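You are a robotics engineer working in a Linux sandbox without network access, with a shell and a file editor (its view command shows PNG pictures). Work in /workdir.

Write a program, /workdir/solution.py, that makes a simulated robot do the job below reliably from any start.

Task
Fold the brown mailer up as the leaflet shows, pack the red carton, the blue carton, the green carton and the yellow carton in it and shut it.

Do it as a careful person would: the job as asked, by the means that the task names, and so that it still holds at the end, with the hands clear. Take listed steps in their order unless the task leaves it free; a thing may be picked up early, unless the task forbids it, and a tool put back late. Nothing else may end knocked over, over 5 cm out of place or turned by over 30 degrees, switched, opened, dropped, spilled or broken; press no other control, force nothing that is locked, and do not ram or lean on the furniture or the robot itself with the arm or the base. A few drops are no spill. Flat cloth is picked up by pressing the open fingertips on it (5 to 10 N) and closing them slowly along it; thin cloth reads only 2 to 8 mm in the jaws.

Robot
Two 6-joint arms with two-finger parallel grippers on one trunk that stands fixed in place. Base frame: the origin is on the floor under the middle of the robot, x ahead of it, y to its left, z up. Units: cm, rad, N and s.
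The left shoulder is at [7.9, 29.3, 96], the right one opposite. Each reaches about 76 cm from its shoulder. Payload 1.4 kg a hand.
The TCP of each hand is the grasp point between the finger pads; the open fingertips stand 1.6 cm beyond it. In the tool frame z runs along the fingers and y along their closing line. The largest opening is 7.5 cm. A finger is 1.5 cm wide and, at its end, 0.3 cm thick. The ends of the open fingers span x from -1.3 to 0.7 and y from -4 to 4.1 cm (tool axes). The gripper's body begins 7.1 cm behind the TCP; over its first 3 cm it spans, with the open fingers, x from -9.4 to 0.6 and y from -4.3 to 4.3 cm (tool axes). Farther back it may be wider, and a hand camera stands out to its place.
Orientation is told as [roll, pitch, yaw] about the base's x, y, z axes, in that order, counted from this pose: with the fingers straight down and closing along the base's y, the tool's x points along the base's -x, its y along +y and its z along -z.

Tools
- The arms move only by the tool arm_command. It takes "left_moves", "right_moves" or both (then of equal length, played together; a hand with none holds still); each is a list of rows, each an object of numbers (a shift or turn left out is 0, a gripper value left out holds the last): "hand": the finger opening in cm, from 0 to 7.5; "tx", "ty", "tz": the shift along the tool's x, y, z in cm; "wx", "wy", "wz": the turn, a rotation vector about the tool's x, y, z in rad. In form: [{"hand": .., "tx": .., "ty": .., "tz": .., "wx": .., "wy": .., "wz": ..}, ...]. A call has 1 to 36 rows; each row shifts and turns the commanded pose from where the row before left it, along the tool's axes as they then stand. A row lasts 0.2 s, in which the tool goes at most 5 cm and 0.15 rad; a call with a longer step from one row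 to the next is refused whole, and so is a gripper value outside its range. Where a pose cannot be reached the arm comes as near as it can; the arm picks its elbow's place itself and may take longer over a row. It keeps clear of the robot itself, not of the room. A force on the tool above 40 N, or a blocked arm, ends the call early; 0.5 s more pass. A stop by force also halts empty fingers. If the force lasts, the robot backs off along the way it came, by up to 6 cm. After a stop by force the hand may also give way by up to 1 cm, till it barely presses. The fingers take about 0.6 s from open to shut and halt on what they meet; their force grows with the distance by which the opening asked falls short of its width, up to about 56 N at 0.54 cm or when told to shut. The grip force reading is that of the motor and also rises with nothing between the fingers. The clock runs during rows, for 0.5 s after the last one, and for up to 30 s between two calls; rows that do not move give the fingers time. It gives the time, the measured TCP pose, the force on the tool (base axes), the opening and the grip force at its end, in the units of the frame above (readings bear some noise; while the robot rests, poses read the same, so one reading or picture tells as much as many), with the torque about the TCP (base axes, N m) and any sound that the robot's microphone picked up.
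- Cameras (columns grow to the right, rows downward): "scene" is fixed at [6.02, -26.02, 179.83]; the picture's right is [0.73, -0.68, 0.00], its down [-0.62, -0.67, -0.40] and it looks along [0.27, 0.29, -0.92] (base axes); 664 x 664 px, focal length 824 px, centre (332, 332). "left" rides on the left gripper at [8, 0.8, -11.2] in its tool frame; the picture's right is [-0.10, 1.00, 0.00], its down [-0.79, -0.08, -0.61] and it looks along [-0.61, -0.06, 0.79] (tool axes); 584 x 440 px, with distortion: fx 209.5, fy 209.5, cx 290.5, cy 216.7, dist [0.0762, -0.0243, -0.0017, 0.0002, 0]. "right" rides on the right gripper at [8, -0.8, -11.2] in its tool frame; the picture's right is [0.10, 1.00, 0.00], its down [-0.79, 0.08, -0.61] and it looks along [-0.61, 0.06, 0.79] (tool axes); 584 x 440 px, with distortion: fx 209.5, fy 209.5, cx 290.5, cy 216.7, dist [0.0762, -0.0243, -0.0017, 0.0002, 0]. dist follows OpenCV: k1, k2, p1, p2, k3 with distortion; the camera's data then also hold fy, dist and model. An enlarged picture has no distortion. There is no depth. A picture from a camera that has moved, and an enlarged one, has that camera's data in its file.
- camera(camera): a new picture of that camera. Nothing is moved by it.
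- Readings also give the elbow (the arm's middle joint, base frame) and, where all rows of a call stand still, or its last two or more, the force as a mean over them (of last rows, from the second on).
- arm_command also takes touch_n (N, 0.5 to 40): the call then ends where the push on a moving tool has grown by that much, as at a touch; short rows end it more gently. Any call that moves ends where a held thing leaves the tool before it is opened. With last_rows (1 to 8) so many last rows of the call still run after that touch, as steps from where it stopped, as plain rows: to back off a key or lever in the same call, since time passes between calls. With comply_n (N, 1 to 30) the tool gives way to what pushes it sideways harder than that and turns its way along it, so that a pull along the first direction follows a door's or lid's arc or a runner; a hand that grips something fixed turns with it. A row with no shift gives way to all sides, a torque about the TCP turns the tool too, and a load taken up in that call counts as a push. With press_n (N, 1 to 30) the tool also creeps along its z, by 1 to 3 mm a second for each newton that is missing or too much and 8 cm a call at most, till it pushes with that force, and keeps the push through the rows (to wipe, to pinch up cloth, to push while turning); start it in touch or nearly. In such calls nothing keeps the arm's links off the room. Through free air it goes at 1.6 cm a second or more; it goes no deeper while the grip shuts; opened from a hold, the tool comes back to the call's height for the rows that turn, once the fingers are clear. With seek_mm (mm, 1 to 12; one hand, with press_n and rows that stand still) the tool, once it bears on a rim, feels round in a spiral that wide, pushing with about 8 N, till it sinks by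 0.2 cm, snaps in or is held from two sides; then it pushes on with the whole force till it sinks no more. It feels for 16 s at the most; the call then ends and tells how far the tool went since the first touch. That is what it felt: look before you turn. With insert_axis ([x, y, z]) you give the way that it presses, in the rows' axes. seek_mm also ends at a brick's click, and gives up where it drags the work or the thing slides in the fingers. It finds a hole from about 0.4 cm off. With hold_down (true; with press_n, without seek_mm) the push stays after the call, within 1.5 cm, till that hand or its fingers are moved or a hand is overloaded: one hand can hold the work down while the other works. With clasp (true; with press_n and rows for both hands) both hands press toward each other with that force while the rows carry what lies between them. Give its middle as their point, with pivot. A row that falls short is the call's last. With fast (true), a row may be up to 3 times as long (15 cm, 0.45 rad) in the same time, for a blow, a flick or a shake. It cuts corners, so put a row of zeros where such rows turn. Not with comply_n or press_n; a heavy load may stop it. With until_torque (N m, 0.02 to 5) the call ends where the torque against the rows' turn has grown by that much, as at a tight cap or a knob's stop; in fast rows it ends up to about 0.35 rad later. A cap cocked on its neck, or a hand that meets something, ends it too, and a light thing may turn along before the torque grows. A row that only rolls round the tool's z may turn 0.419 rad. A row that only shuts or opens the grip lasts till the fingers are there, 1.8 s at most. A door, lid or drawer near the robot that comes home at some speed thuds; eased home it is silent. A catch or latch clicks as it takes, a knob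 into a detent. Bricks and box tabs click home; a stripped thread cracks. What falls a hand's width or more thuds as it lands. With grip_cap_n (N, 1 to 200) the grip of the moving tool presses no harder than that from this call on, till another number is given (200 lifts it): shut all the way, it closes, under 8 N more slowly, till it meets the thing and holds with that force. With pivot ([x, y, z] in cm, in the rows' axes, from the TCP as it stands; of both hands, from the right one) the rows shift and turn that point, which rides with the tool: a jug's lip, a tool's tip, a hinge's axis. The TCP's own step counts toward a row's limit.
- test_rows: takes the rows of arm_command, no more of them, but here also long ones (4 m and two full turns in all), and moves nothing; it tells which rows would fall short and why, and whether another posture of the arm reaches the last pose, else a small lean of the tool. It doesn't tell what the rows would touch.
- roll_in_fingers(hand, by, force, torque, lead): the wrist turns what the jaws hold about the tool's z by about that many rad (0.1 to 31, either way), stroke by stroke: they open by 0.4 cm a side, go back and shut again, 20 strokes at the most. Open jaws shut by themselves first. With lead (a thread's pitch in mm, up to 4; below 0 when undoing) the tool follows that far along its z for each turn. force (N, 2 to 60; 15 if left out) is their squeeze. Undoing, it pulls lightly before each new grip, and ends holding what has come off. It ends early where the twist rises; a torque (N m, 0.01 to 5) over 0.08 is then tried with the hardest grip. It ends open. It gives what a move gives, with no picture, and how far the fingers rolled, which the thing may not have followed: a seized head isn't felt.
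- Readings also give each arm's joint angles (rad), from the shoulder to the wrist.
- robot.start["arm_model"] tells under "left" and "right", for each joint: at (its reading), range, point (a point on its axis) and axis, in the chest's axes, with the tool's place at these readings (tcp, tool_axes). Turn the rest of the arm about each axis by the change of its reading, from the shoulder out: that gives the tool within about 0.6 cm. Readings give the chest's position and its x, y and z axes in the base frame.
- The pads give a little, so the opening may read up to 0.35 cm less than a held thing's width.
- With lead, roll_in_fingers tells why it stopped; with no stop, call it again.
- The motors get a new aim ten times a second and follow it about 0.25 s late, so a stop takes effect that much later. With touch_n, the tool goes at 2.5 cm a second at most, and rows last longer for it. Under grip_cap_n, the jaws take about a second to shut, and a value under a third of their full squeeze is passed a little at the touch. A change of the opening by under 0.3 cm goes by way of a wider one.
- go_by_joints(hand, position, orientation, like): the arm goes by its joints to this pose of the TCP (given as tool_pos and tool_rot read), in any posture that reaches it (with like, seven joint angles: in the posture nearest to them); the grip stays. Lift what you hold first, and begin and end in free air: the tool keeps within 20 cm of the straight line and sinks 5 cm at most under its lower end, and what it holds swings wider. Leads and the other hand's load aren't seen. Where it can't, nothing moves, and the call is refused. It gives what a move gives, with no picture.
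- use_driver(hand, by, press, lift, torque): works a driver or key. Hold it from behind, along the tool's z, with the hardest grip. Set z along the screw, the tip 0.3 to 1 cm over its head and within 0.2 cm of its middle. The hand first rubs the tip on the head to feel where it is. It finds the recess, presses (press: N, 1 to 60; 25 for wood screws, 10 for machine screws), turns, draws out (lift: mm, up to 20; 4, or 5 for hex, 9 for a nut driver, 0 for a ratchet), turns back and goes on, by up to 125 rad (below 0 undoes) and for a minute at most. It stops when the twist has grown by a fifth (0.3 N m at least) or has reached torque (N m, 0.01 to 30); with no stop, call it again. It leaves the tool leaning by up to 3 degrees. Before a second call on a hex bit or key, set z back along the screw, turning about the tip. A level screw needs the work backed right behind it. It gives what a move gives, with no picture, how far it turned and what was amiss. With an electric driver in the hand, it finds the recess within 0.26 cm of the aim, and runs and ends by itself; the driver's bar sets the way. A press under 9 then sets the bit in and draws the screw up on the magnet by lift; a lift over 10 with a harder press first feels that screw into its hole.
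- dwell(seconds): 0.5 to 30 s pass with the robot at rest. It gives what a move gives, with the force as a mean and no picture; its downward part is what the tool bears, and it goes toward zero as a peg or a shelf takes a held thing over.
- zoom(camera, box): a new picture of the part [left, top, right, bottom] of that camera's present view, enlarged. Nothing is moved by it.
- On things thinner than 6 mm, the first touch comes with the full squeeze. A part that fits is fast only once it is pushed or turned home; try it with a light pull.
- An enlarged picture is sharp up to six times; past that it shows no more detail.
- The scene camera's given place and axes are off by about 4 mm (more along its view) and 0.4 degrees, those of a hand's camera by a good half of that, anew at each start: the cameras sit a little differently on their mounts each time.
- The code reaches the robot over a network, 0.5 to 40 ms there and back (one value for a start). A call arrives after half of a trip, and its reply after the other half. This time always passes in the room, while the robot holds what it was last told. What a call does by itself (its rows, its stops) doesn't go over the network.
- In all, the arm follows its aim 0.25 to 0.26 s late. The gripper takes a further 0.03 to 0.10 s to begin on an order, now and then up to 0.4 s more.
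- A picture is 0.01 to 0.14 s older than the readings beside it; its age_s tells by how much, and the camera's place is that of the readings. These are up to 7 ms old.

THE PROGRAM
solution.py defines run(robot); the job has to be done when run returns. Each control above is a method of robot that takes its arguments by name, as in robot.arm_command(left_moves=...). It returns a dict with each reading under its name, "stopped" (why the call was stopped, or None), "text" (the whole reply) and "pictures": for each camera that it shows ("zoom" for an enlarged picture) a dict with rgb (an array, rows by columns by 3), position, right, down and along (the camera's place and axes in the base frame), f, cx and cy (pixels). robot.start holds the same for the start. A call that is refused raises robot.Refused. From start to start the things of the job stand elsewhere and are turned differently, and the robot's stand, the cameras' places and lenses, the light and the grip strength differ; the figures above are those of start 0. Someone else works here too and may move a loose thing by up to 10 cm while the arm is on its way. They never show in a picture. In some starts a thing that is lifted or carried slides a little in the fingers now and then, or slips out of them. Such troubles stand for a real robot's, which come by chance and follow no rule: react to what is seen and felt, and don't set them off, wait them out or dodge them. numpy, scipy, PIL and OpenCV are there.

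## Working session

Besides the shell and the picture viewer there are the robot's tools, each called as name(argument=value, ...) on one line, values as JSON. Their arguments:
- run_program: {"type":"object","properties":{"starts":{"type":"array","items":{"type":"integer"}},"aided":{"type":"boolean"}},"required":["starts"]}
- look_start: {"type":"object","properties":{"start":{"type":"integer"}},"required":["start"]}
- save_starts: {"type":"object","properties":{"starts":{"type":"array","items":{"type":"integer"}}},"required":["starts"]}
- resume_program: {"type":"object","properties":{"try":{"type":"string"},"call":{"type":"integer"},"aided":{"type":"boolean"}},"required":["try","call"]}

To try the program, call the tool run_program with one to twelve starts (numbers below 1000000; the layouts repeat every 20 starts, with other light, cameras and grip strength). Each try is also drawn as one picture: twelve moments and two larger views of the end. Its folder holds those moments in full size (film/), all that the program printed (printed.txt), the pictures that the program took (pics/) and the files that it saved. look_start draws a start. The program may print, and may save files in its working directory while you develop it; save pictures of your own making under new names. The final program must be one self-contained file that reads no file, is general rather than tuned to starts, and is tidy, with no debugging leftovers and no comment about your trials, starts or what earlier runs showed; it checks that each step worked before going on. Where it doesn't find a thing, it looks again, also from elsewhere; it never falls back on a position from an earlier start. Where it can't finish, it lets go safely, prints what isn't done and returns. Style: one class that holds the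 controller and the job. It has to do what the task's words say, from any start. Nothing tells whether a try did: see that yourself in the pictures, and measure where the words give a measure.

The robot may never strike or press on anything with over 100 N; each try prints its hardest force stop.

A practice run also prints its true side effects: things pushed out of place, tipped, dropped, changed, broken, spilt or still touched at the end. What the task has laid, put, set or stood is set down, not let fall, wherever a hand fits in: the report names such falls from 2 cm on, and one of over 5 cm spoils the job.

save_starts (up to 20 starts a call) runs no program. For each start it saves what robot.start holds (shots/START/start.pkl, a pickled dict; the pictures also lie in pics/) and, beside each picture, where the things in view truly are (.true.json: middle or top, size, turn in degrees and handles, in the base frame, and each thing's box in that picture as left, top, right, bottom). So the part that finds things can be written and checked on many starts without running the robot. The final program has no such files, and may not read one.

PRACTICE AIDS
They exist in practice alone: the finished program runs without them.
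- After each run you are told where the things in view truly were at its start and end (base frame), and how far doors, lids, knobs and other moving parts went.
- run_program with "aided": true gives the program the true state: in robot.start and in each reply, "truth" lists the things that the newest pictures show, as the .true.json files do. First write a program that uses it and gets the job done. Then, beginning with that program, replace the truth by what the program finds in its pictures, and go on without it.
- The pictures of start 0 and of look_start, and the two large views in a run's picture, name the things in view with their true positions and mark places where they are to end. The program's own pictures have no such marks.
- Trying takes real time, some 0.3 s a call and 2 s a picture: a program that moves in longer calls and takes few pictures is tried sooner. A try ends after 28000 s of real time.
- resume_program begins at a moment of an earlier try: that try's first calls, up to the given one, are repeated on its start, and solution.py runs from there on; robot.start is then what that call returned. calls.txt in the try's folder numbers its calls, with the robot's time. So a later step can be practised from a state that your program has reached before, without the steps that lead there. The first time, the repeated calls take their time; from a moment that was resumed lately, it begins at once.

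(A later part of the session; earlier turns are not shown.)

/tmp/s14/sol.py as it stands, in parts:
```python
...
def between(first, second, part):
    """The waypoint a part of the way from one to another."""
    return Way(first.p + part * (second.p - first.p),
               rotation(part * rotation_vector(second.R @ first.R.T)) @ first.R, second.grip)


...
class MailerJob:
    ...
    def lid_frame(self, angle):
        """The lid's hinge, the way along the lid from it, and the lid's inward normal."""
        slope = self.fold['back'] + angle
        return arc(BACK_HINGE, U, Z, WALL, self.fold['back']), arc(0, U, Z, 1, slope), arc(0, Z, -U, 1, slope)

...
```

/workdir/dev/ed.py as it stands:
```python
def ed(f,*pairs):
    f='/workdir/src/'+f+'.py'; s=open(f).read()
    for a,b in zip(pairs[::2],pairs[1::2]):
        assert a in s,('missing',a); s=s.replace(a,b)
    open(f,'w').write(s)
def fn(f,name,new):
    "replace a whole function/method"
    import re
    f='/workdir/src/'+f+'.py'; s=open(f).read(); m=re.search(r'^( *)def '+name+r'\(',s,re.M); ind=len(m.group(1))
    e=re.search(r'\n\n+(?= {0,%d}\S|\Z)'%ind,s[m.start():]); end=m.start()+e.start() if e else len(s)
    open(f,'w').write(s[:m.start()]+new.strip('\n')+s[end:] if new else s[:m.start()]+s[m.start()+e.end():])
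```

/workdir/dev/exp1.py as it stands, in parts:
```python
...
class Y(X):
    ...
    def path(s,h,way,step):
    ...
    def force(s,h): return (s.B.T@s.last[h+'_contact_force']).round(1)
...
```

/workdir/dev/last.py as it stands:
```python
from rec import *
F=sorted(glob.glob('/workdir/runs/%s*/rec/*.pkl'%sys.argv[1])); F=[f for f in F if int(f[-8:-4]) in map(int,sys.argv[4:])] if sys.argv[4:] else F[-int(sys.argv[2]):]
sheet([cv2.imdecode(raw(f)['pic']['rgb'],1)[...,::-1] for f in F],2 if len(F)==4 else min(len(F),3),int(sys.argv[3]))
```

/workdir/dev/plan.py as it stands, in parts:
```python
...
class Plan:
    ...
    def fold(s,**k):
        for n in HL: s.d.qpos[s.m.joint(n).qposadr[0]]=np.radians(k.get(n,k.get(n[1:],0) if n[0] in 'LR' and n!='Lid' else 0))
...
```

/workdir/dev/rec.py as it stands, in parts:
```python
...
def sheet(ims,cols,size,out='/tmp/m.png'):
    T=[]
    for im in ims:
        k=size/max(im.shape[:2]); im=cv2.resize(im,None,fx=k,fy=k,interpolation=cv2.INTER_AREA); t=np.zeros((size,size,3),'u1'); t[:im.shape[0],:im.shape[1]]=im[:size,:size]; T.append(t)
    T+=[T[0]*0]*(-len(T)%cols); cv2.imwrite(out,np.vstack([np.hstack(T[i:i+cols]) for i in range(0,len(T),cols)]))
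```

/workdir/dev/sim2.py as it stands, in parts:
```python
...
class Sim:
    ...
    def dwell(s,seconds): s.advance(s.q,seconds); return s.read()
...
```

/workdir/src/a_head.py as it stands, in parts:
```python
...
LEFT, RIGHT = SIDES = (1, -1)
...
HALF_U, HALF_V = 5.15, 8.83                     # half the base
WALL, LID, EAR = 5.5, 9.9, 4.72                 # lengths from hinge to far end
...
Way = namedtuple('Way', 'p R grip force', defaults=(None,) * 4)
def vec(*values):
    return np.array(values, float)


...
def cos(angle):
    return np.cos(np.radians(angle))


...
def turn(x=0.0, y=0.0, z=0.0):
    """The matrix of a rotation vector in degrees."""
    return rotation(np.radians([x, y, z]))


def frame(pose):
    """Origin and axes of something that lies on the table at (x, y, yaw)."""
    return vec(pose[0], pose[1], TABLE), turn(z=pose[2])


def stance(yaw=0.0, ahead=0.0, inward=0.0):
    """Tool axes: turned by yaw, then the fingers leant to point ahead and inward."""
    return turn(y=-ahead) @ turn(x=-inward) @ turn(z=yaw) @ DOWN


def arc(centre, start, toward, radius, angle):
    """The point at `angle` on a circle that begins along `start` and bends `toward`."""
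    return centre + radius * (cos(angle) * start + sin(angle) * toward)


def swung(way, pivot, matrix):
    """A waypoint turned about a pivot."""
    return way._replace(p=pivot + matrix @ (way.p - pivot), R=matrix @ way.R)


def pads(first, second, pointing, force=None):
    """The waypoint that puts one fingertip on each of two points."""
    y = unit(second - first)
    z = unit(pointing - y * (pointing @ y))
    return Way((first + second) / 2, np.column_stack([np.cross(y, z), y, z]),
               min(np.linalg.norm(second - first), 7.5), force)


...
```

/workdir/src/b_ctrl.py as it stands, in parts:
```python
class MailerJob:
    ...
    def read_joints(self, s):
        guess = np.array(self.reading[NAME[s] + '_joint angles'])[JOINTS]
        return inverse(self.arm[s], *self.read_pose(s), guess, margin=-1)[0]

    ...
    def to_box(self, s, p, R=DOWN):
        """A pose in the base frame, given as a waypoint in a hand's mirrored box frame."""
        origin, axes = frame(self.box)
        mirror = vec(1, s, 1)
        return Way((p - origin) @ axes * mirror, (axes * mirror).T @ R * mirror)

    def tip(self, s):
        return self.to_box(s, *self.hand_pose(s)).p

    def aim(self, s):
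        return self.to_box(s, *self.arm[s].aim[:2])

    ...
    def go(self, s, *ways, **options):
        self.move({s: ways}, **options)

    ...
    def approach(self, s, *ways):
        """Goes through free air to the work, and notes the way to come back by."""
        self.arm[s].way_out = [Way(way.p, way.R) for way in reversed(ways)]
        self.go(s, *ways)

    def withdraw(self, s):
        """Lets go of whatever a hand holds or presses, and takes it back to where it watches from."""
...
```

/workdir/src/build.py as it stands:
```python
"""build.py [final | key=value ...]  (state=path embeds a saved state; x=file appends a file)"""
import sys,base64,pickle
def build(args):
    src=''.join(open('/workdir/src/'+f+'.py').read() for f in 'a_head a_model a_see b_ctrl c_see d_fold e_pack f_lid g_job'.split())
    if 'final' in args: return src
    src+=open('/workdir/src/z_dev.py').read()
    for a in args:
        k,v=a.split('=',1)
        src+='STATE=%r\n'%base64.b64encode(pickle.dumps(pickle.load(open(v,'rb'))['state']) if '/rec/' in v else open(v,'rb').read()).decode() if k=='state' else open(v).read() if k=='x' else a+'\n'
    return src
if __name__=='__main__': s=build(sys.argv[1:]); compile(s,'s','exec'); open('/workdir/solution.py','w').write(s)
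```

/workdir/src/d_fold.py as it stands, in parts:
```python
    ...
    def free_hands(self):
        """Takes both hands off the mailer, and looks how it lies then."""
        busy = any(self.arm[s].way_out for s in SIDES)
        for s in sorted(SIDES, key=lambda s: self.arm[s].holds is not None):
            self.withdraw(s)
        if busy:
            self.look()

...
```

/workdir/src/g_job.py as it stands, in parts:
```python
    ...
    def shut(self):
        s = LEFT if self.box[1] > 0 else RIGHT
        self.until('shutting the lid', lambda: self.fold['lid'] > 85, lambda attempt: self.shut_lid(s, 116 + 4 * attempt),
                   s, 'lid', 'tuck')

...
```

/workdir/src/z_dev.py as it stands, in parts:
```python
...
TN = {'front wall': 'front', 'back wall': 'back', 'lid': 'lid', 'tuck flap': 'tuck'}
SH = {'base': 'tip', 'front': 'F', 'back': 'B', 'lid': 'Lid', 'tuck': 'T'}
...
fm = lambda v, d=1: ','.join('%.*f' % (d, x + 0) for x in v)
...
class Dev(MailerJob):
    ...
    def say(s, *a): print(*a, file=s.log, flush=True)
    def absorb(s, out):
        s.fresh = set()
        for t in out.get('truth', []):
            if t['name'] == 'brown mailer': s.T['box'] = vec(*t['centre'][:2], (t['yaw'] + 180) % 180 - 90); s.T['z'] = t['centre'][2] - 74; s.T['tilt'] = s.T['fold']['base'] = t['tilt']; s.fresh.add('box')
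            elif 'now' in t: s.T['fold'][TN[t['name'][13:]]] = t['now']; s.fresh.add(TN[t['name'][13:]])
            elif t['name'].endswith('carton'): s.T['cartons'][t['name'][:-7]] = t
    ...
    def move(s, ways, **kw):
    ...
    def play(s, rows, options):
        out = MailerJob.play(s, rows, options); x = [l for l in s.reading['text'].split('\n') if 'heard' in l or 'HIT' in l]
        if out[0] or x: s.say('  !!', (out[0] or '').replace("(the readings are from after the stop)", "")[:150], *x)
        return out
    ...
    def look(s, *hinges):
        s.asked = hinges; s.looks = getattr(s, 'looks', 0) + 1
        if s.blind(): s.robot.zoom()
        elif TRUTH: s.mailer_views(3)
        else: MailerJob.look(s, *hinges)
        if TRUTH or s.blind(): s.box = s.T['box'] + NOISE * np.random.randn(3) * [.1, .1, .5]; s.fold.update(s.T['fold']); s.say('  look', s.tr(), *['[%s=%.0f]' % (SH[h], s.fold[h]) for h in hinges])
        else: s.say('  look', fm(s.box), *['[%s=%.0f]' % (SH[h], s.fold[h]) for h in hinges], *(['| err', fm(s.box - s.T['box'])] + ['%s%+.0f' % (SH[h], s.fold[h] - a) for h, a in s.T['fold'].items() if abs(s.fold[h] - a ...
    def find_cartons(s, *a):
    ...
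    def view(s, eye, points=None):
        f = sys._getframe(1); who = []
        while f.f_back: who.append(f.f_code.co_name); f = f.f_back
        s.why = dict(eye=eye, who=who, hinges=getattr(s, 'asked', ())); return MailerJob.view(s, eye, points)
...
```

View /tmp/m.png

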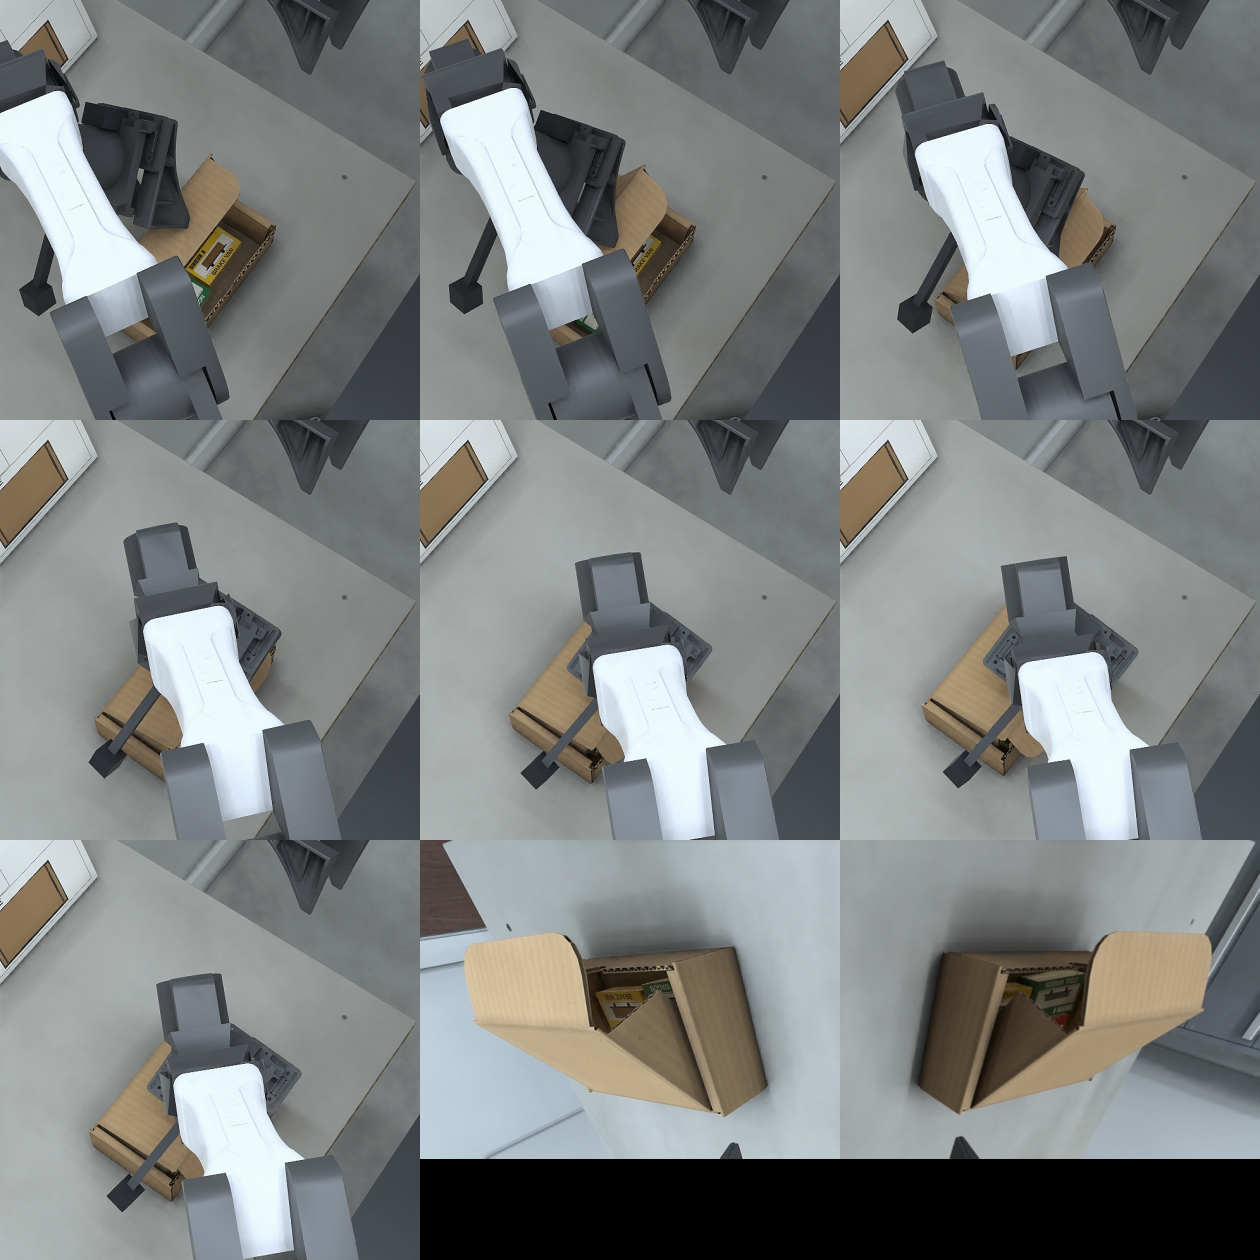

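```bash
cd /workdir; python3 - <<'E'
import sys; sys.path.insert(0,'dev')
from ed import *
fn('f_lid','shut_lid','''
    def tuck_in(self, s, bend):
        """Leads the tuck in behind the front wall with one fingertip, while the other hand backs the box."""
        def touch(lid, tuck):
            hinge, along, inside = self.lid_frame(lid)
            normal = arc(0, inside, -along, 1, tuck)
            p = arc(hinge + LID * along - 2 * V, along, inside, 3, tuck) - 0.4 * normal
            R = stance(-90, np.interp(lid + tuck, [70, 170], [10, 32]), 30)
            return Way(p, R, 0, np.clip((tuck - 58) / 10, 0, 5.5) * normal)
        self.free_hands()
        behind = 8.5 + 15 * cos(min(self.fold['back'], 90))
        self.approach(-s, Way(vec(behind, 17, 10), stance(inward=58), 0), Way(vec(behind, 0, 2.2)))
        self.go(-s, Way(vec(HALF_U + 0.8, 0, 2.2)), step=0.8)
        lid, tuck = self.fold['lid'], self.fold['tuck']
        start = touch(lid, tuck)._replace(force=0 * Z)
        self.approach(s, Way(vec(start.p[0], 16, start.p[2] + 5), start.R, 0), Way(start.p + 4 * Z))
        self.go(s, start, step=1.2)
        for goal in ((20, 68), (38, 80), (46, 92), (51, 103), (55, bend), (63, bend), (73, bend - 2)):
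            way = touch(max(goal[0], lid + 3), goal[1])
            self.move({s: [way], -s: [Way(force=-max(way.force[0] - 0.3, 0) * U)]}, step=0.6)
        self.move({s: [Way(way.p + vec(-1.5, 0, 1.2), force=0 * Z)], -s: [Way(force=0 * Z)]}, step=1)
        self.arm[s].way_out = [Way(vec(-8, 0, 10)), Way(vec(-8, 14, 14))]
        self.fold.update({'lid': 70, 'tuck': 102})

    def press_lid(self, s):
        """Presses the lid home, and keeps it there while its crease sets."""
        R = stance(-90, 5, 25)
        self.approach(s, Way(vec(-4, 14, 16), R, 0), Way(vec(-2.5, 0, 13), R))
        self.go(s, Way(vec(-2.5, 0, 9.5)), Way(vec(-3, 0, 7.5)), Way(vec(-3.2, 0, 6)), step=0.7)
        self.go(s, Way(force=-5 * Z), wait=7)
        self.fold.update({'lid': 90, 'tuck': 90})
''')
ed('z_dev',"if out[0] or x: s.say","s.absorb(s.reading)\n        if out[0] or x: s.say",
"*['[%s=%.0f]' % (SH[h], s.fold[h]) for h in hinges])\n        else","*['[%s=%.0f%s]' % (SH[h], s.fold[h], '' if s.robot.n - s.T.get('when', {}).get(h, 0) < 4 else '?') for h in hinges])\n        else",
"s.fresh.add(TN[t['name'][13:]])","s.fresh.add(TN[t['name'][13:]]); s.T.setdefault('when', {})[TN[t['name'][13:]]] = s.robot.n")
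E
cat > /tmp/x1.py <<'E'
def EXTRA(j):
    j.tuck_in(LEFT, 115); j.look('lid','tuck')
    j.withdraw(LEFT); j.look('lid','tuck'); j.press_lid(LEFT); j.free_hands(); j.robot.dwell(seconds=10); j.look('lid','tuck')
E
python3 src/build.py state=runs/063_start14/state_7b.pkl FIRST=7 LAST=7 x=/tmp/x1.py
```

```text
(no output)
```

resume_program(try="063_start14", call=692, aided=true)

```text
start 14: the program ran to its end; ended at 936 s after 33 calls; force stops 0; side effects: none; picture: runs/064_start14/film.png
truly, at the start (base frame, cm): brown mailer middle [33.5, 0.3, 74.1], turned -83.0 degrees; red carton middle [50.5, 20.3, 75.0], turned -134.0 degrees; brown mailer inside top [33.9, 0.3, 74.3], turned -83.0 degrees; blue carton middle [49.8, -21.6, 75.0], turned 89.0 degrees; green carton middle [58.0, 20.4, 75.0], turned 83.0 degrees; yellow carton middle [55.6, -16.1, 75.0], turned -110.0 degrees; brown mailer right inner wall middle [35.6, -17.3, 74.1], turned to -0.0 degrees (shut 90.0, open 0.0); brown mailer left inner wall middle [31.3, 17.8, 74.1], turned to -0.0 degrees (shut 90.0, open 0.0); brown mailer right wall top middle [35.3, -14.3, 74.1], turned to -0.0 degrees (shut 90.0, open 0.0); brown mailer right front ear middle [27.1, -11.3, 74.1], turned to -0.0 degrees (shut 90.0, open 0.0); brown mailer left wall top middle [31.7, 14.8, 74.1], turned to -0.0 degrees (shut 90.0, open 0.0); brown mailer right outer wall middle [34.9, -11.3, 74.1], turned to -0.0 degrees (shut 90.0, open 0.0)
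truly, at the end (base frame, cm): brown mailer middle [36.1, -0.1, 74.1], turned -93.0 degrees; red carton middle [37.9, 3.1, 75.3], turned 97.0 degrees; brown mailer inside top [36.5, -0.1, 74.3], turned -93.0 degrees; blue carton middle [39.2, -4.0, 75.3], turned 89.0 degrees; green carton middle [34.2, 3.3, 75.3], turned -89.0 degrees; yellow carton middle [34.7, -3.4, 75.3], turned -91.0 degrees; brown mailer right lid wing middle [38.0, -7.6, 84.3], turned to 97.0 degrees (shut 90.0, open 0.0); brown mailer left lid wing middle [38.7, 7.5, 84.3], turned to 91.8 degrees (shut 90.0, open 0.0); brown mailer right wall top middle [35.7, -8.6, 79.7], turned to 80.3 degrees (shut 90.0, open 0.0); brown mailer left wall top middle [36.5, 8.5, 79.7], turned to 80.7 degrees (shut 90.0, open 0.0); brown mailer right outer wall middle [35.7, -8.9, 76.9], turned to 89.6 degrees (shut 90.0, open 0.0); brown mailer left outer wall middle [36.5, 8.8, 76.9], turned to 89.6 degrees (shut 90.0, open 0.0); brown mailer right inner wall middle [35.7, -8.2, 77.1], turned to 98.9 degrees (shut 90.0, open 0.0); brown mailer right front ear middle [32.6, -8.4, 76.9], turned to 89.4 degrees (shut 90.0, open 0.0); brown mailer left front ear middle [33.4, 8.6, 76.9], turned to 89.4 degrees (shut 90.0, open 0.0); brown mailer left inner wall middle [36.4, 8.1, 77.1], turned to 98.5 degrees (shut 90.0, open 0.0)
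truly, parts that move: brown mailer right inner wall turns from 90 (shut) to 0 (open) degrees: -0 at the start, -0 to 99 on the way, 98.9 at the end; brown mailer left inner wall turns from 90 (shut) to 0 (open) degrees: -0 at the start, -0 to 98.5 on the way, 98.5 at the end; brown mailer right wall top turns from 90 (shut) to 0 (open) degrees: -0 at the start, -0 to 80.3 on the way, 80.3 at the end; brown mailer right front ear turns from 90 (shut) to 0 (open) degrees: -0 at the start, -0 to 89.4 on the way, 89.4 at the end; brown mailer left wall top turns from 90 (shut) to 0 (open) degrees: -0 at the start, -0 to 80.7 on the way, 80.7 at the end; brown mailer right outer wall turns from 90 (shut) to 0 (open) degrees: -0 at the start, -0 to 89.6 on the way, 89.6 at the end; brown mailer front wall turns from 90 (shut) to 0 (open) degrees: 87.1 at the start, 86.5 to 87.1 on the way, 86.5 at the end; brown mailer left front ear turns from 90 (shut) to 0 (open) degrees: 89.4 at the start, 89.4 to 89.4 on the way, 89.4 at the end
```

```bash
cd /workdir; cut -c1-150 runs/064_start14/log.txt | head -80
```

```text
693 876 approach r @8.5,-0.0,2.2 e-0.4,0.1,0.2 F-3,1,2 w0.00  box 37.1,0.2,-1.0/0
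694 877 tuck_in r @5.9,0.0,2.2 e-0.1,0.1,-0.1 F4,0,-2 w0.00  box 37.0,0.2,-1.0/0
695 881 approach l @1.2,-2.0,20.9 e-0.1,0.0,-0.1 F-4,2,-1 w0.00  box 37.0,0.2,-1.0/0
696 883 tuck_in l @1.2,-2.0,16.9 e-0.2,0.3,-0.0 F-2,2,2 w0.00  box 37.1,0.1,-1.0/0 T=69
697 885 tuck_in l @-1.4,-2.0,15.4 e0.0,0.1,-0.1 F5,-3,1 w0.00  box 37.1,0.1,-1.0/0 Lid=19 T=78
698 886 tuck_in l @-4.0,-2.0,12.3 e-0.1,0.7,-0.4 F2,-1,1 w0.00  box 37.1,0.2,-1.0/0 Lid=8 T=68
699 888 tuck_in l @-4.4,-2.0,10.4 e0.3,0.8,-0.2 F-0,0,1 w0.00  box 36.9,0.1,-1.0/0
700 889 tuck_in l @-4.3,-2.0,9.2 e0.8,0.7,0.3 F0,-0,2 w0.00  box 36.1,0.2,-1.0/0
701 890 tuck_in l @-4.0,-2.0,8.3 e1.5,0.5,1.0 F-0,-1,2 w0.00  box 35.5,0.2,-1.0/0
702 891 tuck_in l @-4.3,-2.0,7.0 e1.7,0.3,1.2 F-0,-0,2 w0.00  box 35.5,0.2,-1.0/0
703 893 tuck_in l @-4.5,-2.0,5.4 e1.9,0.1,1.4 F-1,1,2 w0.00  box 35.5,0.2,-1.0/0
704 894 tuck_in l @-6.0,-2.0,6.6 e0.5,0.2,0.2 F2,-2,-2 w0.00  box 35.5,0.2,-1.0/0
  look box 35.5,0.2,-1.0/0 [Lid=8] [T=66]
706 895 withdraw l @-8.0,0.0,10.0 e-0.0,-0.1,-0.1 F1,-2,-1 w0.00  box 35.5,0.2,-1.0/0
707 900 withdraw l @-0.0,24.0,14.0 e0.0,0.2,0.1 F-4,-1,-0 w7.49  box 35.5,0.2,-1.0/0
  look box 35.5,0.2,-1.0/0 [Lid=8] [T=66]
710 904 approach l @-2.5,0.0,13.0 e-0.0,-0.1,0.1 F-2,2,-0 w0.00  box 35.5,0.2,-1.0/0
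711 907 press_lid l @-3.2,0.0,6.0 e-0.0,0.2,0.1 F-1,0,4 w0.00  box 35.5,0.2,-1.0/0 T=104
713 915 press_lid l @-3.2,0.0,6.0 e-0.2,0.3,-0.2 F-2,-0,3 w0.00  box 35.5,0.2,-1.0/0 Lid=11 T=108
714 916 withdraw l @-3.2,0.0,6.0 e-0.2,0.3,-0.2 F1,-1,2 w0.00  box 35.5,0.2,-2.0/0
715 918 withdraw l @-2.5,0.0,13.0 e0.2,-0.1,-0.1 F-0,-0,-2 w0.00  box 36.1,-0.1,-3.0/0 Lid=8 T=65
716 922 withdraw l @-0.0,24.0,14.0 e-0.0,0.1,-0.0 F-4,-1,-1 w7.51  box 36.1,-0.1,-3.0/0
717 922 withdraw r @8.5,0.0,2.2 e0.1,0.1,0.2 F-4,0,2 w0.00  box 36.1,-0.1,-3.0/0
718 925 withdraw r @0.0,24.0,14.0 e0.1,-0.3,0.2 F2,1,-1 w7.50  box 36.1,-0.1,-3.0/0
  look box 36.1,-0.1,-3.0/0
  look box 36.1,-0.1,-3.0/0 [Lid=8?] [T=65?]
END box 36.1,-0.1,-3.0/0 F=86 B=91 Lid=8 T=65 Lfe=89 Lbe=89 Lo=90 Lt=81 Li=98 Lw=92 Rfe=89 Rbe=90 Ro=90 Rt=80 Ri=99 Rw=97
```

```bash
cd /workdir; python3 - <<'E'
import sys; sys.path.insert(0,'dev')
from ed import *
fn('f_lid','tuck_in','''
    def shut_lid(self, s, bend):
        """Brings the lid down between two fingertips, one of which bends the tuck in behind the front wall.

        The other hand backs the box meanwhile.
        """
        def on_lid(lid):
            hinge, along, inside = self.lid_frame(lid)
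            return hinge + 6.5 * along - 0.3 * inside - 2 * V

        def on_both(lid, tuck):
            hinge, along, inside = self.lid_frame(lid)
            normal = arc(0, inside, -along, 1, tuck)
            push = np.clip((tuck - 56) / 12, 0, 4.6)
            force = push * normal + max(15.5 - push * (3.3 + LID * cos(tuck)), 0) / 6.5 * inside
            on_tuck = arc(hinge + LID * along - 2 * V, along, inside, 3.3, tuck) - 0.3 * normal
            return pads(on_tuck, on_lid(lid), pointing, force)

        def lid_only(lid, slope):
            return pads(arc(on_lid(lid), -U, -Z, 6, slope), on_lid(lid), pointing, -3 * Z)
        self.free_hands()
        behind = 8.5 + 15 * cos(min(self.fold['back'], 90))
        self.approach(-s, Way(vec(behind, 17, 10), stance(inward=58), 0), Way(vec(behind, 0, 2.2)))
        self.go(-s, Way(vec(HALF_U + 0.8, 0, 2.2)), step=0.8)
        lid, pointing = self.fold['lid'], stance(inward=25)[:, 2]
        start = on_both(lid, self.fold['tuck'])
        start = swung(start, start.p - start.grip / 2 * start.R[:, 1], turn(y=-20))
        self.approach(s, Way(vec(start.p[0], 16, start.p[2] + 6), start.R, start.grip), Way(start.p + 5 * Z))
        self.go(s, Way(start.p), step=1.2)
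        trim = np.zeros(3)
        for angle, tuck in ((20, 78), (35, 88), (46, 100), (52, bend - 3), (57, bend), (64, bend), (73, bend - 2)):
            way = on_both(max(angle, lid + 3), tuck)
            self.move({s: [way._replace(force=way.force + trim)],
                       -s: [Way(force=-max(way.force[0] + trim[0] - 1, 0) * U)]}, step=0.6)
            miss = way.p - self.tip(s) + (self.tip(-s) - self.aim(-s).p) * U
            trim = np.clip(trim + 1.5 * miss * (U + Z), -2, 2)
        self.move({s: [lid_only(76, 5)], -s: [Way(force=0 * Z)]}, step=0.7)
        self.go(s, lid_only(83, -3), lid_only(90, -10), step=0.7)
        self.go(s, Way(force=-7 * Z), wait=7)
        self.arm[s].way_out = [Way(vec(-4, -2, 9)), Way(vec(-4, 0, 17)), Way(vec(0, 16, 18))]
        self.fold.update({'lid': 90, 'tuck': 90})
''')
fn('f_lid','press_lid','')
E
tail -5 src/f_lid.py
cat > /tmp/x1.py <<'E'
def EXTRA(j):
    j.shut_lid(LEFT, 115)
    j.free_hands(); j.robot.dwell(seconds=10); j.look('lid','tuck')
E
python3 src/build.py state=runs/063_start14/state_7b.pkl FIRST=7 LAST=7 x=/tmp/x1.py
```

```text
        self.go(s, lid_only(83, -3), lid_only(90, -10), step=0.7)
        self.go(s, Way(force=-7 * Z), wait=7)
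        self.arm[s].way_out = [Way(vec(-4, -2, 9)), Way(vec(-4, 0, 17)), Way(vec(0, 16, 18))]
        self.fold.update({'lid': 90, 'tuck': 90})
```

resume_program(try="063_start14", call=692, aided=true)

```text
start 14: the program ran to its end; ended at 894 s after 12 calls; force stops 0; side effects: mailer lid is still touched; mailer flap is still touched; picture: runs/065_start14/film.png
truly, at the start (base frame, cm): brown mailer middle [33.5, 0.3, 74.1], turned -83.0 degrees; red carton middle [50.5, 20.3, 75.0], turned -134.0 degrees; brown mailer inside top [33.9, 0.3, 74.3], turned -83.0 degrees; blue carton middle [49.8, -21.6, 75.0], turned 89.0 degrees; green carton middle [58.0, 20.4, 75.0], turned 83.0 degrees; yellow carton middle [55.6, -16.1, 75.0], turned -110.0 degrees; brown mailer right inner wall middle [35.6, -17.3, 74.1], turned to -0.0 degrees (shut 90.0, open 0.0); brown mailer left inner wall middle [31.3, 17.8, 74.1], turned to -0.0 degrees (shut 90.0, open 0.0); brown mailer right wall top middle [35.3, -14.3, 74.1], turned to -0.0 degrees (shut 90.0, open 0.0); brown mailer right front ear middle [27.1, -11.3, 74.1], turned to -0.0 degrees (shut 90.0, open 0.0); brown mailer left wall top middle [31.7, 14.8, 74.1], turned to -0.0 degrees (shut 90.0, open 0.0); brown mailer right outer wall middle [34.9, -11.3, 74.1], turned to -0.0 degrees (shut 90.0, open 0.0)
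truly, at the end (base frame, cm): brown mailer middle [37.3, -0.3, 74.1], turned -91.0 degrees; red carton middle [39.1, 3.1, 75.3], turned 99.0 degrees; brown mailer inside top [37.7, -0.3, 74.3], turned -91.0 degrees; blue carton middle [40.6, -4.1, 75.3], turned 89.0 degrees; green carton middle [35.4, 3.1, 75.3], turned -87.0 degrees; yellow carton middle [36.1, -3.6, 75.3], turned -90.0 degrees; brown mailer back wall middle [42.4, -0.4, 76.9], turned to 91.3 degrees (shut 90.0, open 0.0); brown mailer tuck flap middle [34.7, -0.2, 85.4], turned to 107.5 degrees (shut 90.0, open 0.0); brown mailer lid middle [39.2, -0.3, 83.5], turned to 37.6 degrees (shut 90.0, open 0.0); brown mailer right lid wing middle [37.5, -7.7, 82.3], turned to 97.1 degrees (shut 90.0, open 0.0); brown mailer front wall middle [32.0, -0.1, 76.9], turned to 86.3 degrees (shut 90.0, open 0.0); brown mailer right wall top middle [37.1, -8.8, 79.7], turned to 80.3 degrees (shut 90.0, open 0.0); brown mailer right inner wall middle [37.1, -8.4, 77.1], turned to 98.8 degrees (shut 90.0, open 0.0); brown mailer left lid wing middle [37.8, 7.4, 82.3], turned to 91.9 degrees (shut 90.0, open 0.0); brown mailer right outer wall middle [37.1, -9.1, 76.9], turned to 89.6 degrees (shut 90.0, open 0.0); brown mailer right front ear middle [34.1, -8.7, 76.9], turned to 89.4 degrees (shut 90.0, open 0.0)
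truly, parts that move: brown mailer right inner wall turns from 90 (shut) to 0 (open) degrees: -0 at the start, -0 to 98.9 on the way, 98.8 at the end; brown mailer left inner wall turns from 90 (shut) to 0 (open) degrees: -0 at the start, -0 to 98.5 on the way, 98.5 at the end; brown mailer right wall top turns from 90 (shut) to 0 (open) degrees: -0 at the start, -0 to 80.3 on the way, 80.3 at the end; brown mailer right front ear turns from 90 (shut) to 0 (open) degrees: -0 at the start, -0 to 89.4 on the way, 89.4 at the end; brown mailer left wall top turns from 90 (shut) to 0 (open) degrees: -0 at the start, -0 to 80.7 on the way, 80.7 at the end; brown mailer right outer wall turns from 90 (shut) to 0 (open) degrees: -0 at the start, -0 to 89.6 on the way, 89.6 at the end; brown mailer right lid wing turns from 90 (shut) to 0 (open) degrees: 97.2 at the start, 97.1 to 97.2 on the way, 97.1 at the end; brown mailer left lid wing turns from 90 (shut) to 0 (open) degrees: 92 at the start, 91.9 to 92 on the way, 91.9 at the end
```

```bash
cd /workdir; cut -c1-150 runs/065_start14/log.txt | head -80; python3 dev/last.py 065 3 420
```

```text
693 876 approach r @8.5,-0.0,2.2 e-0.4,0.1,0.1 F-4,1,3 w0.01  box 37.1,0.2,-1.0/0
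694 877 shut_lid r @5.9,0.0,2.2 e-0.1,0.1,-0.1 F4,-0,-2 w0.01  box 37.0,0.2,-1.0/0
695 881 approach l @3.5,-2.0,20.3 e-0.0,0.1,0.0 F1,-0,1 w5.96 STRAIN7 box 37.0,0.2,-1.0/0
696 882 shut_lid l @3.5,-2.0,15.3 e-0.2,0.2,0.1 F-8,2,-0 w5.96 STRAIN5 box 37.0,0.2,-1.0/0 Lid=7 T=68
697 884 shut_lid l @0.6,-2.0,13.3 e-0.1,0.0,0.0 F3,-1,2 w5.62 STRAIN11 box 37.0,0.1,-1.0/0 Lid=19 T=83
698 886 shut_lid l @-1.1,-2.0,11.6 e-0.5,0.5,-0.2 F2,-0,4 w5.25  box 36.7,0.1,-1.0/0 Lid=38 T=92
699 887 shut_lid l @-1.8,-2.0,10.1 e-0.1,0.6,-0.3 F1,-3,2 w4.77  box 36.7,0.1,-1.0/0 Lid=48 T=107
700 889 shut_lid l @-1.9,-2.0,9.2 e-0.0,0.6,-0.3 F-3,2,1 w4.24  box 36.8,0.1,-1.0/0 Lid=53 T=118
701 890 shut_lid l @-2.1,-2.0,8.5 e-0.1,0.6,-0.3 F-0,-2,1 w4.21  box 36.8,0.1,-1.0/0 Lid=59
702 891 shut_lid l @-2.4,-2.0,7.6 e-0.0,0.6,-0.2 F-3,2,3 w4.23  box 36.9,0.1,-1.0/0 Lid=65
703 892 shut_lid l @-2.7,-2.0,6.4 e0.2,0.5,-0.1 F-2,1,3 w4.23  box 37.0,0.0,-1.0/0 Lid=72
704 894 shut_lid l @-4.2,-2.0,7.2 e3.4,-0.5,1.3 F1,3,12 w6.10  box 37.3,-0.3,-1.0/0 Lid=38 T=108
FAILED     self.move({s: [lid_only(76, 5)], -s: [Way(force=0 * Z)]}, step=0.7)
    ~~~~~~~~~^^^^^^^^^^^^^^^^^^^^^^^^^^^^^^^^^^^^^^^^^^^^^^^^^^^^^^^^^^
  File "solution.py", line 1602, in move
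    try: MailerJob.move(s, ways, **kw)
         ~~~~~~~~~~~~~~^^^^^^^^^^^^^^^
  File "solution.py", line 682, in move
    raise InterruptedError(trouble)
InterruptedError: something is in the way of the hand

END box 37.3,-0.3,-1.0/0 F=86 B=91 Lid=38 T=108 Lfe=89 Lbe=89 Lo=90 Lt=81 Li=98 Lw=92 Rfe=89 Rbe=90 Ro=90 Rt=80 Ri=99 Rw=97Traceback (most recent call last):
  File "/workdir/dev/last.py", line 3, in <module>
    sheet([cv2.imdecode(raw(f)['pic']['rgb'],1)[...,::-1] for f in F],2 if len(F)==4 else min(len(F),3),int(sys.argv[3]))
    ~~~~~^^^^^^^^^^^^^^^^^^^^^^^^^^^^^^^^^^^^^^^^^^^^^^^^^^^^^^^^^^^^^^^^^^^^^^^^^^^^^^^^^^^^^^^^^^^^^^^^^^^^^^^^^^^^^^^^
  File "/workdir/dev/rec.py", line 22, in sheet
    T+=[T[0]*0]*(-len(T)%cols); cv2.imwrite(out,np.vstack([np.hstack(T[i:i+cols]) for i in range(0,len(T),cols)]))
        ~^^^
IndexError: list index out of range
```

View /tmp/m.png

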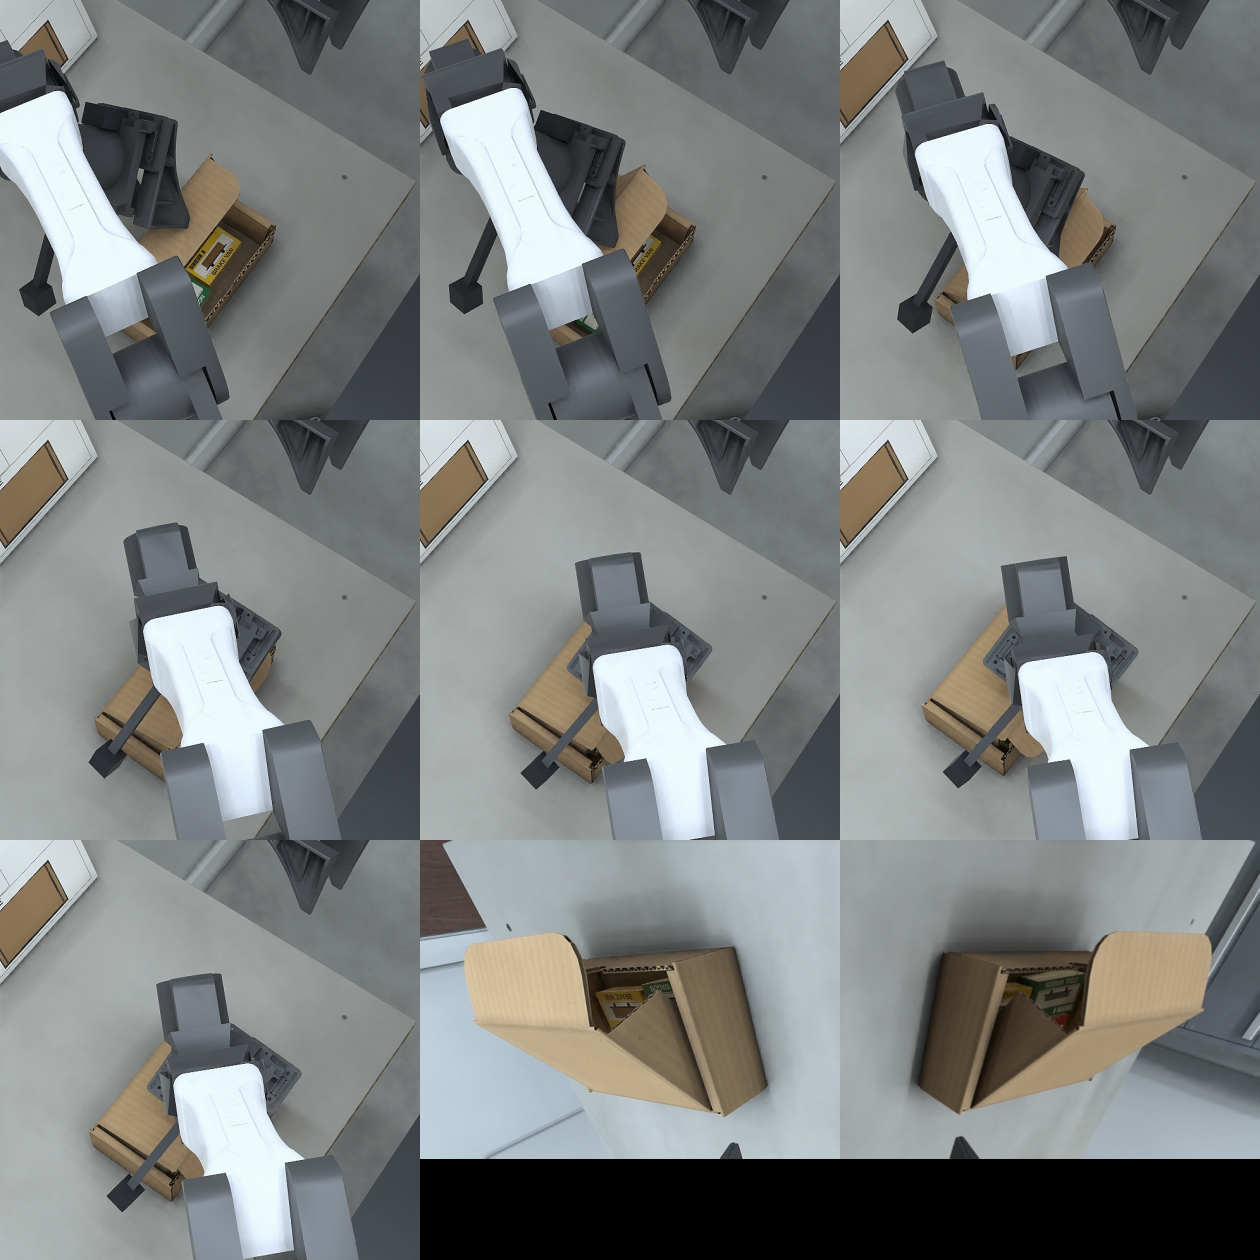

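```bash
cd /workdir; ls runs/065_start14/film; tail -5 runs/065_start14/calls.txt | cut -c1-400; cat > dev/film.py <<'E'
from rec import *
F=sorted(glob.glob('/workdir/runs/%s*/film/*.png'%sys.argv[1])+glob.glob('/workdir/runs/%s*/film/*.jpg'%sys.argv[1])); box=eval(sys.argv[2]); F=[F[int(k)] for k in sys.argv[3:]]
sheet([cv2.imread(f)[box[1]:box[3],box[0]:box[2]] if box else cv2.imread(f) for f in F],2 if len(F)==4 else min(len(F),3),420)
E
```

```text
00_873s.png
01_873s.png
02_873s.png
03_873s.png
04_873s.png
05_873s.png
06_894s.png
07_894s.png
08_894s.png
09_894s.png
10_894s.png
11_894s.png
700 889.0 s arm_command
701 889.9 s arm_command
702 890.9 s arm_command
703 892.0 s arm_command
704 894.0 s arm_command
```

View /workdir/runs/065_start14/film.png

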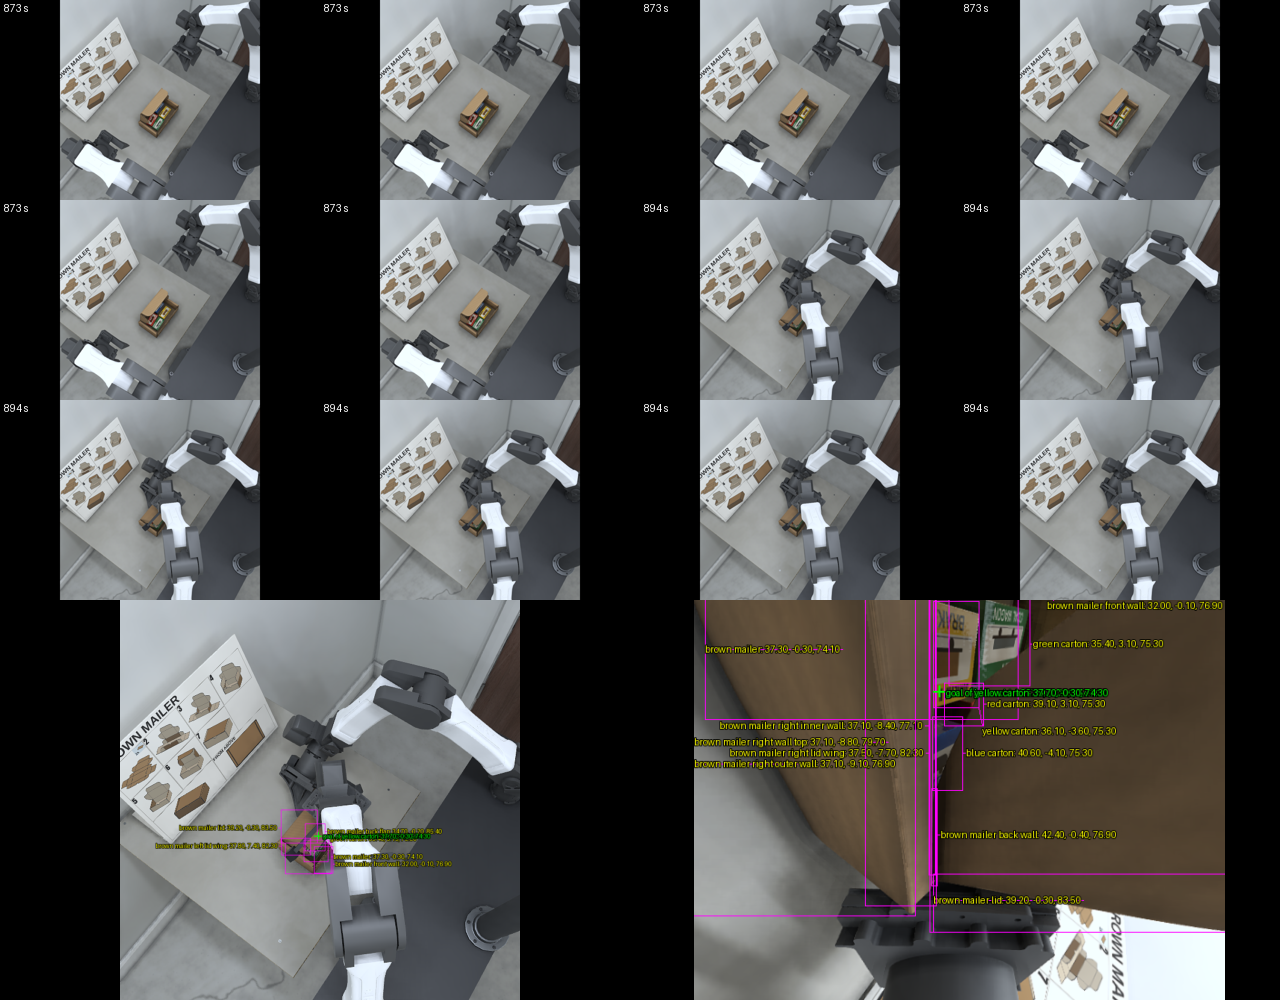

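```bash
cd /workdir; cat > /tmp/x1.py <<'E'
def EXTRA(j):
    old=j.move
    def move(ways,**kw):
        w=ways.get(LEFT)
        if j.robot.n==703:
            a=j.aim(LEFT)._replace(grip=j.arm[LEFT].aim.grip); f=j.to_box(LEFT,frame(j.box)[0]+j.arm[LEFT].aim.force).p; b=w[0]
            j.view(LEFT); j.view(RIGHT)
            for t in (.2,.4,.6,.8,1):
                try: old({LEFT:[between(a,b,t)._replace(grip=a.grip+t*(b.grip-a.grip),force=f+t*(b.force-f))],RIGHT:ways[RIGHT]},**kw)
                finally: j.say(j.reading['left_ft_torque'],j.reading['right_contact_force'],fm(j.tip(RIGHT)),fm(np.degrees(j.read_joints(LEFT)-j.arm[LEFT].q))); j.view(LEFT)
            j.say(j.reading['text'][:200])
            raise RuntimeError('end')
        old(ways,**kw)
    j.move=move
    j.shut_lid(LEFT, 115)
E
python3 src/build.py state=runs/063_start14/state_7b.pkl FIRST=7 LAST=7 x=/tmp/x1.py
```

```text
(no output)
```

resume_program(try="063_start14", call=692, aided=true)

```text
start 14: the program ran to its end; ended at 893 s after 12 calls; force stops 0; side effects: mailer back is still touched; mailer lid is still touched; mailer flap is still touched; picture: runs/066_start14/film.png
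truly, at the start (base frame, cm): brown mailer middle [33.5, 0.3, 74.1], turned -83.0 degrees; red carton middle [50.5, 20.3, 75.0], turned -134.0 degrees; brown mailer inside top [33.9, 0.3, 74.3], turned -83.0 degrees; blue carton middle [49.8, -21.6, 75.0], turned 89.0 degrees; green carton middle [58.0, 20.4, 75.0], turned 83.0 degrees; yellow carton middle [55.6, -16.1, 75.0], turned -110.0 degrees; brown mailer right inner wall middle [35.6, -17.3, 74.1], turned to -0.0 degrees (shut 90.0, open 0.0); brown mailer left inner wall middle [31.3, 17.8, 74.1], turned to -0.0 degrees (shut 90.0, open 0.0); brown mailer right wall top middle [35.3, -14.3, 74.1], turned to -0.0 degrees (shut 90.0, open 0.0); brown mailer right front ear middle [27.1, -11.3, 74.1], turned to -0.0 degrees (shut 90.0, open 0.0); brown mailer left wall top middle [31.7, 14.8, 74.1], turned to -0.0 degrees (shut 90.0, open 0.0); brown mailer right outer wall middle [34.9, -11.3, 74.1], turned to -0.0 degrees (shut 90.0, open 0.0)
truly, at the end (base frame, cm): brown mailer middle [37.0, -0.1, 74.1], turned -91.0 degrees; red carton middle [38.7, 3.2, 75.3], turned 98.0 degrees; brown mailer inside top [37.4, -0.1, 74.3], turned -91.0 degrees; blue carton middle [40.1, -4.0, 75.3], turned 90.0 degrees; green carton middle [35.1, 3.2, 75.3], turned -88.0 degrees; yellow carton middle [35.7, -3.5, 75.3], turned -90.0 degrees; brown mailer back wall middle [42.1, -0.3, 76.9], turned to 91.4 degrees (shut 90.0, open 0.0); brown mailer tuck flap middle [33.1, 0.0, 80.5], turned to 121.3 degrees (shut 90.0, open 0.0); brown mailer lid middle [37.3, -0.1, 81.2], turned to 70.1 degrees (shut 90.0, open 0.0); brown mailer front wall middle [31.7, 0.0, 76.9], turned to 86.5 degrees (shut 90.0, open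 0.0); brown mailer right lid wing middle [36.4, -7.6, 79.4], turned to 97.1 degrees (shut 90.0, open 0.0); brown mailer right wall top middle [36.8, -8.6, 79.7], turned to 80.3 degrees (shut 90.0, open 0.0); brown mailer left lid wing middle [36.8, 7.5, 79.4], turned to 91.9 degrees (shut 90.0, open 0.0); brown mailer right front ear middle [33.7, -8.6, 76.9], turned to 89.4 degrees (shut 90.0, open 0.0); brown mailer right inner wall middle [36.8, -8.3, 77.1], turned to 98.8 degrees (shut 90.0, open 0.0); brown mailer right outer wall middle [36.8, -9.0, 76.9], turned to 89.6 degrees (shut 90.0, open 0.0)
truly, parts that move: brown mailer right inner wall turns from 90 (shut) to 0 (open) degrees: -0 at the start, -0 to 98.9 on the way, 98.8 at the end; brown mailer left inner wall turns from 90 (shut) to 0 (open) degrees: -0 at the start, -0 to 98.5 on the way, 98.5 at the end; brown mailer right wall top turns from 90 (shut) to 0 (open) degrees: -0 at the start, -0 to 80.3 on the way, 80.3 at the end; brown mailer right front ear turns from 90 (shut) to 0 (open) degrees: -0 at the start, -0 to 89.4 on the way, 89.4 at the end; brown mailer left wall top turns from 90 (shut) to 0 (open) degrees: -0 at the start, -0 to 80.7 on the way, 80.7 at the end; brown mailer right outer wall turns from 90 (shut) to 0 (open) degrees: -0 at the start, -0 to 89.6 on the way, 89.6 at the end; brown mailer right lid wing turns from 90 (shut) to 0 (open) degrees: 97.2 at the start, 97.1 to 97.2 on the way, 97.1 at the end; brown mailer left lid wing turns from 90 (shut) to 0 (open) degrees: 92 at the start, 91.9 to 92 on the way, 91.9 at the end
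```

```bash
cd /workdir; cut -c1-150 runs/066_start14/log.txt | tail -n +10 | head -30; python3 dev/last.py 066 7 420
```

```text
702 891 shut_lid l @-2.4,-2.0,7.6 e0.0,0.4,-0.2 F-2,1,4 w4.25  box 36.7,-0.1,-2.0/0 Lid=62
703 892 shut_lid l @-2.7,-2.0,6.4 e0.3,0.4,0.1 F-1,0,4 w4.25  box 37.0,-0.1,-1.0/0 Lid=70
FAILED               ~~~~~~~~~~~~~~~~~^^^^^^^^^^^^^^^^^^
  File "solution.py", line 1565, in f
    t.n += 1; out = getattr(t.r, k)(**kw); t.job.absorb(out); t.job.keep(k, kw, out); return out
                                                              ~~~~~~~~~~^^^^^^^^^^^^
  File "solution.py", line 1586, in keep
    os.makedirs('rec', exist_ok=True); pickle.dump(dict(n=s.robot.n, k=k, kw=kw, pic=pic, truth=out.get('truth'), T=s.T, state=s.frozen()), open('rec/
                                       ~~~~~~~~~~~^^^^^^^^^^^^^^^^^^^^^^^^^^^^^^^^^^^^^^^^^^^^^^^^^^^^^^^^^^^^^^^^^^^^^^^^^^^^^^^^^^^^^^^^^^^^^^^^^^^^
AttributeError: Can't get local object 'EXTRA.<locals>.move'

END box 37.0,-0.1,-1.0/0 F=86 B=91 Lid=70 T=121 Lfe=89 Lbe=89 Lo=90 Lt=81 Li=98 Lw=92 Rfe=89 Rbe=90 Ro=90 Rt=80 Ri=99 Rw=97Traceback (most recent call last):
  File "/workdir/dev/last.py", line 3, in <module>
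    sheet([cv2.imdecode(raw(f)['pic']['rgb'],1)[...,::-1] for f in F],2 if len(F)==4 else min(len(F),3),int(sys.argv[3]))
                        ~~~^^^
  File "/workdir/dev/rec.py", line 9, in raw
    d=pickle.load(open(f,'rb')); d['f']=f; return d
EOFError: Ran out of input
```

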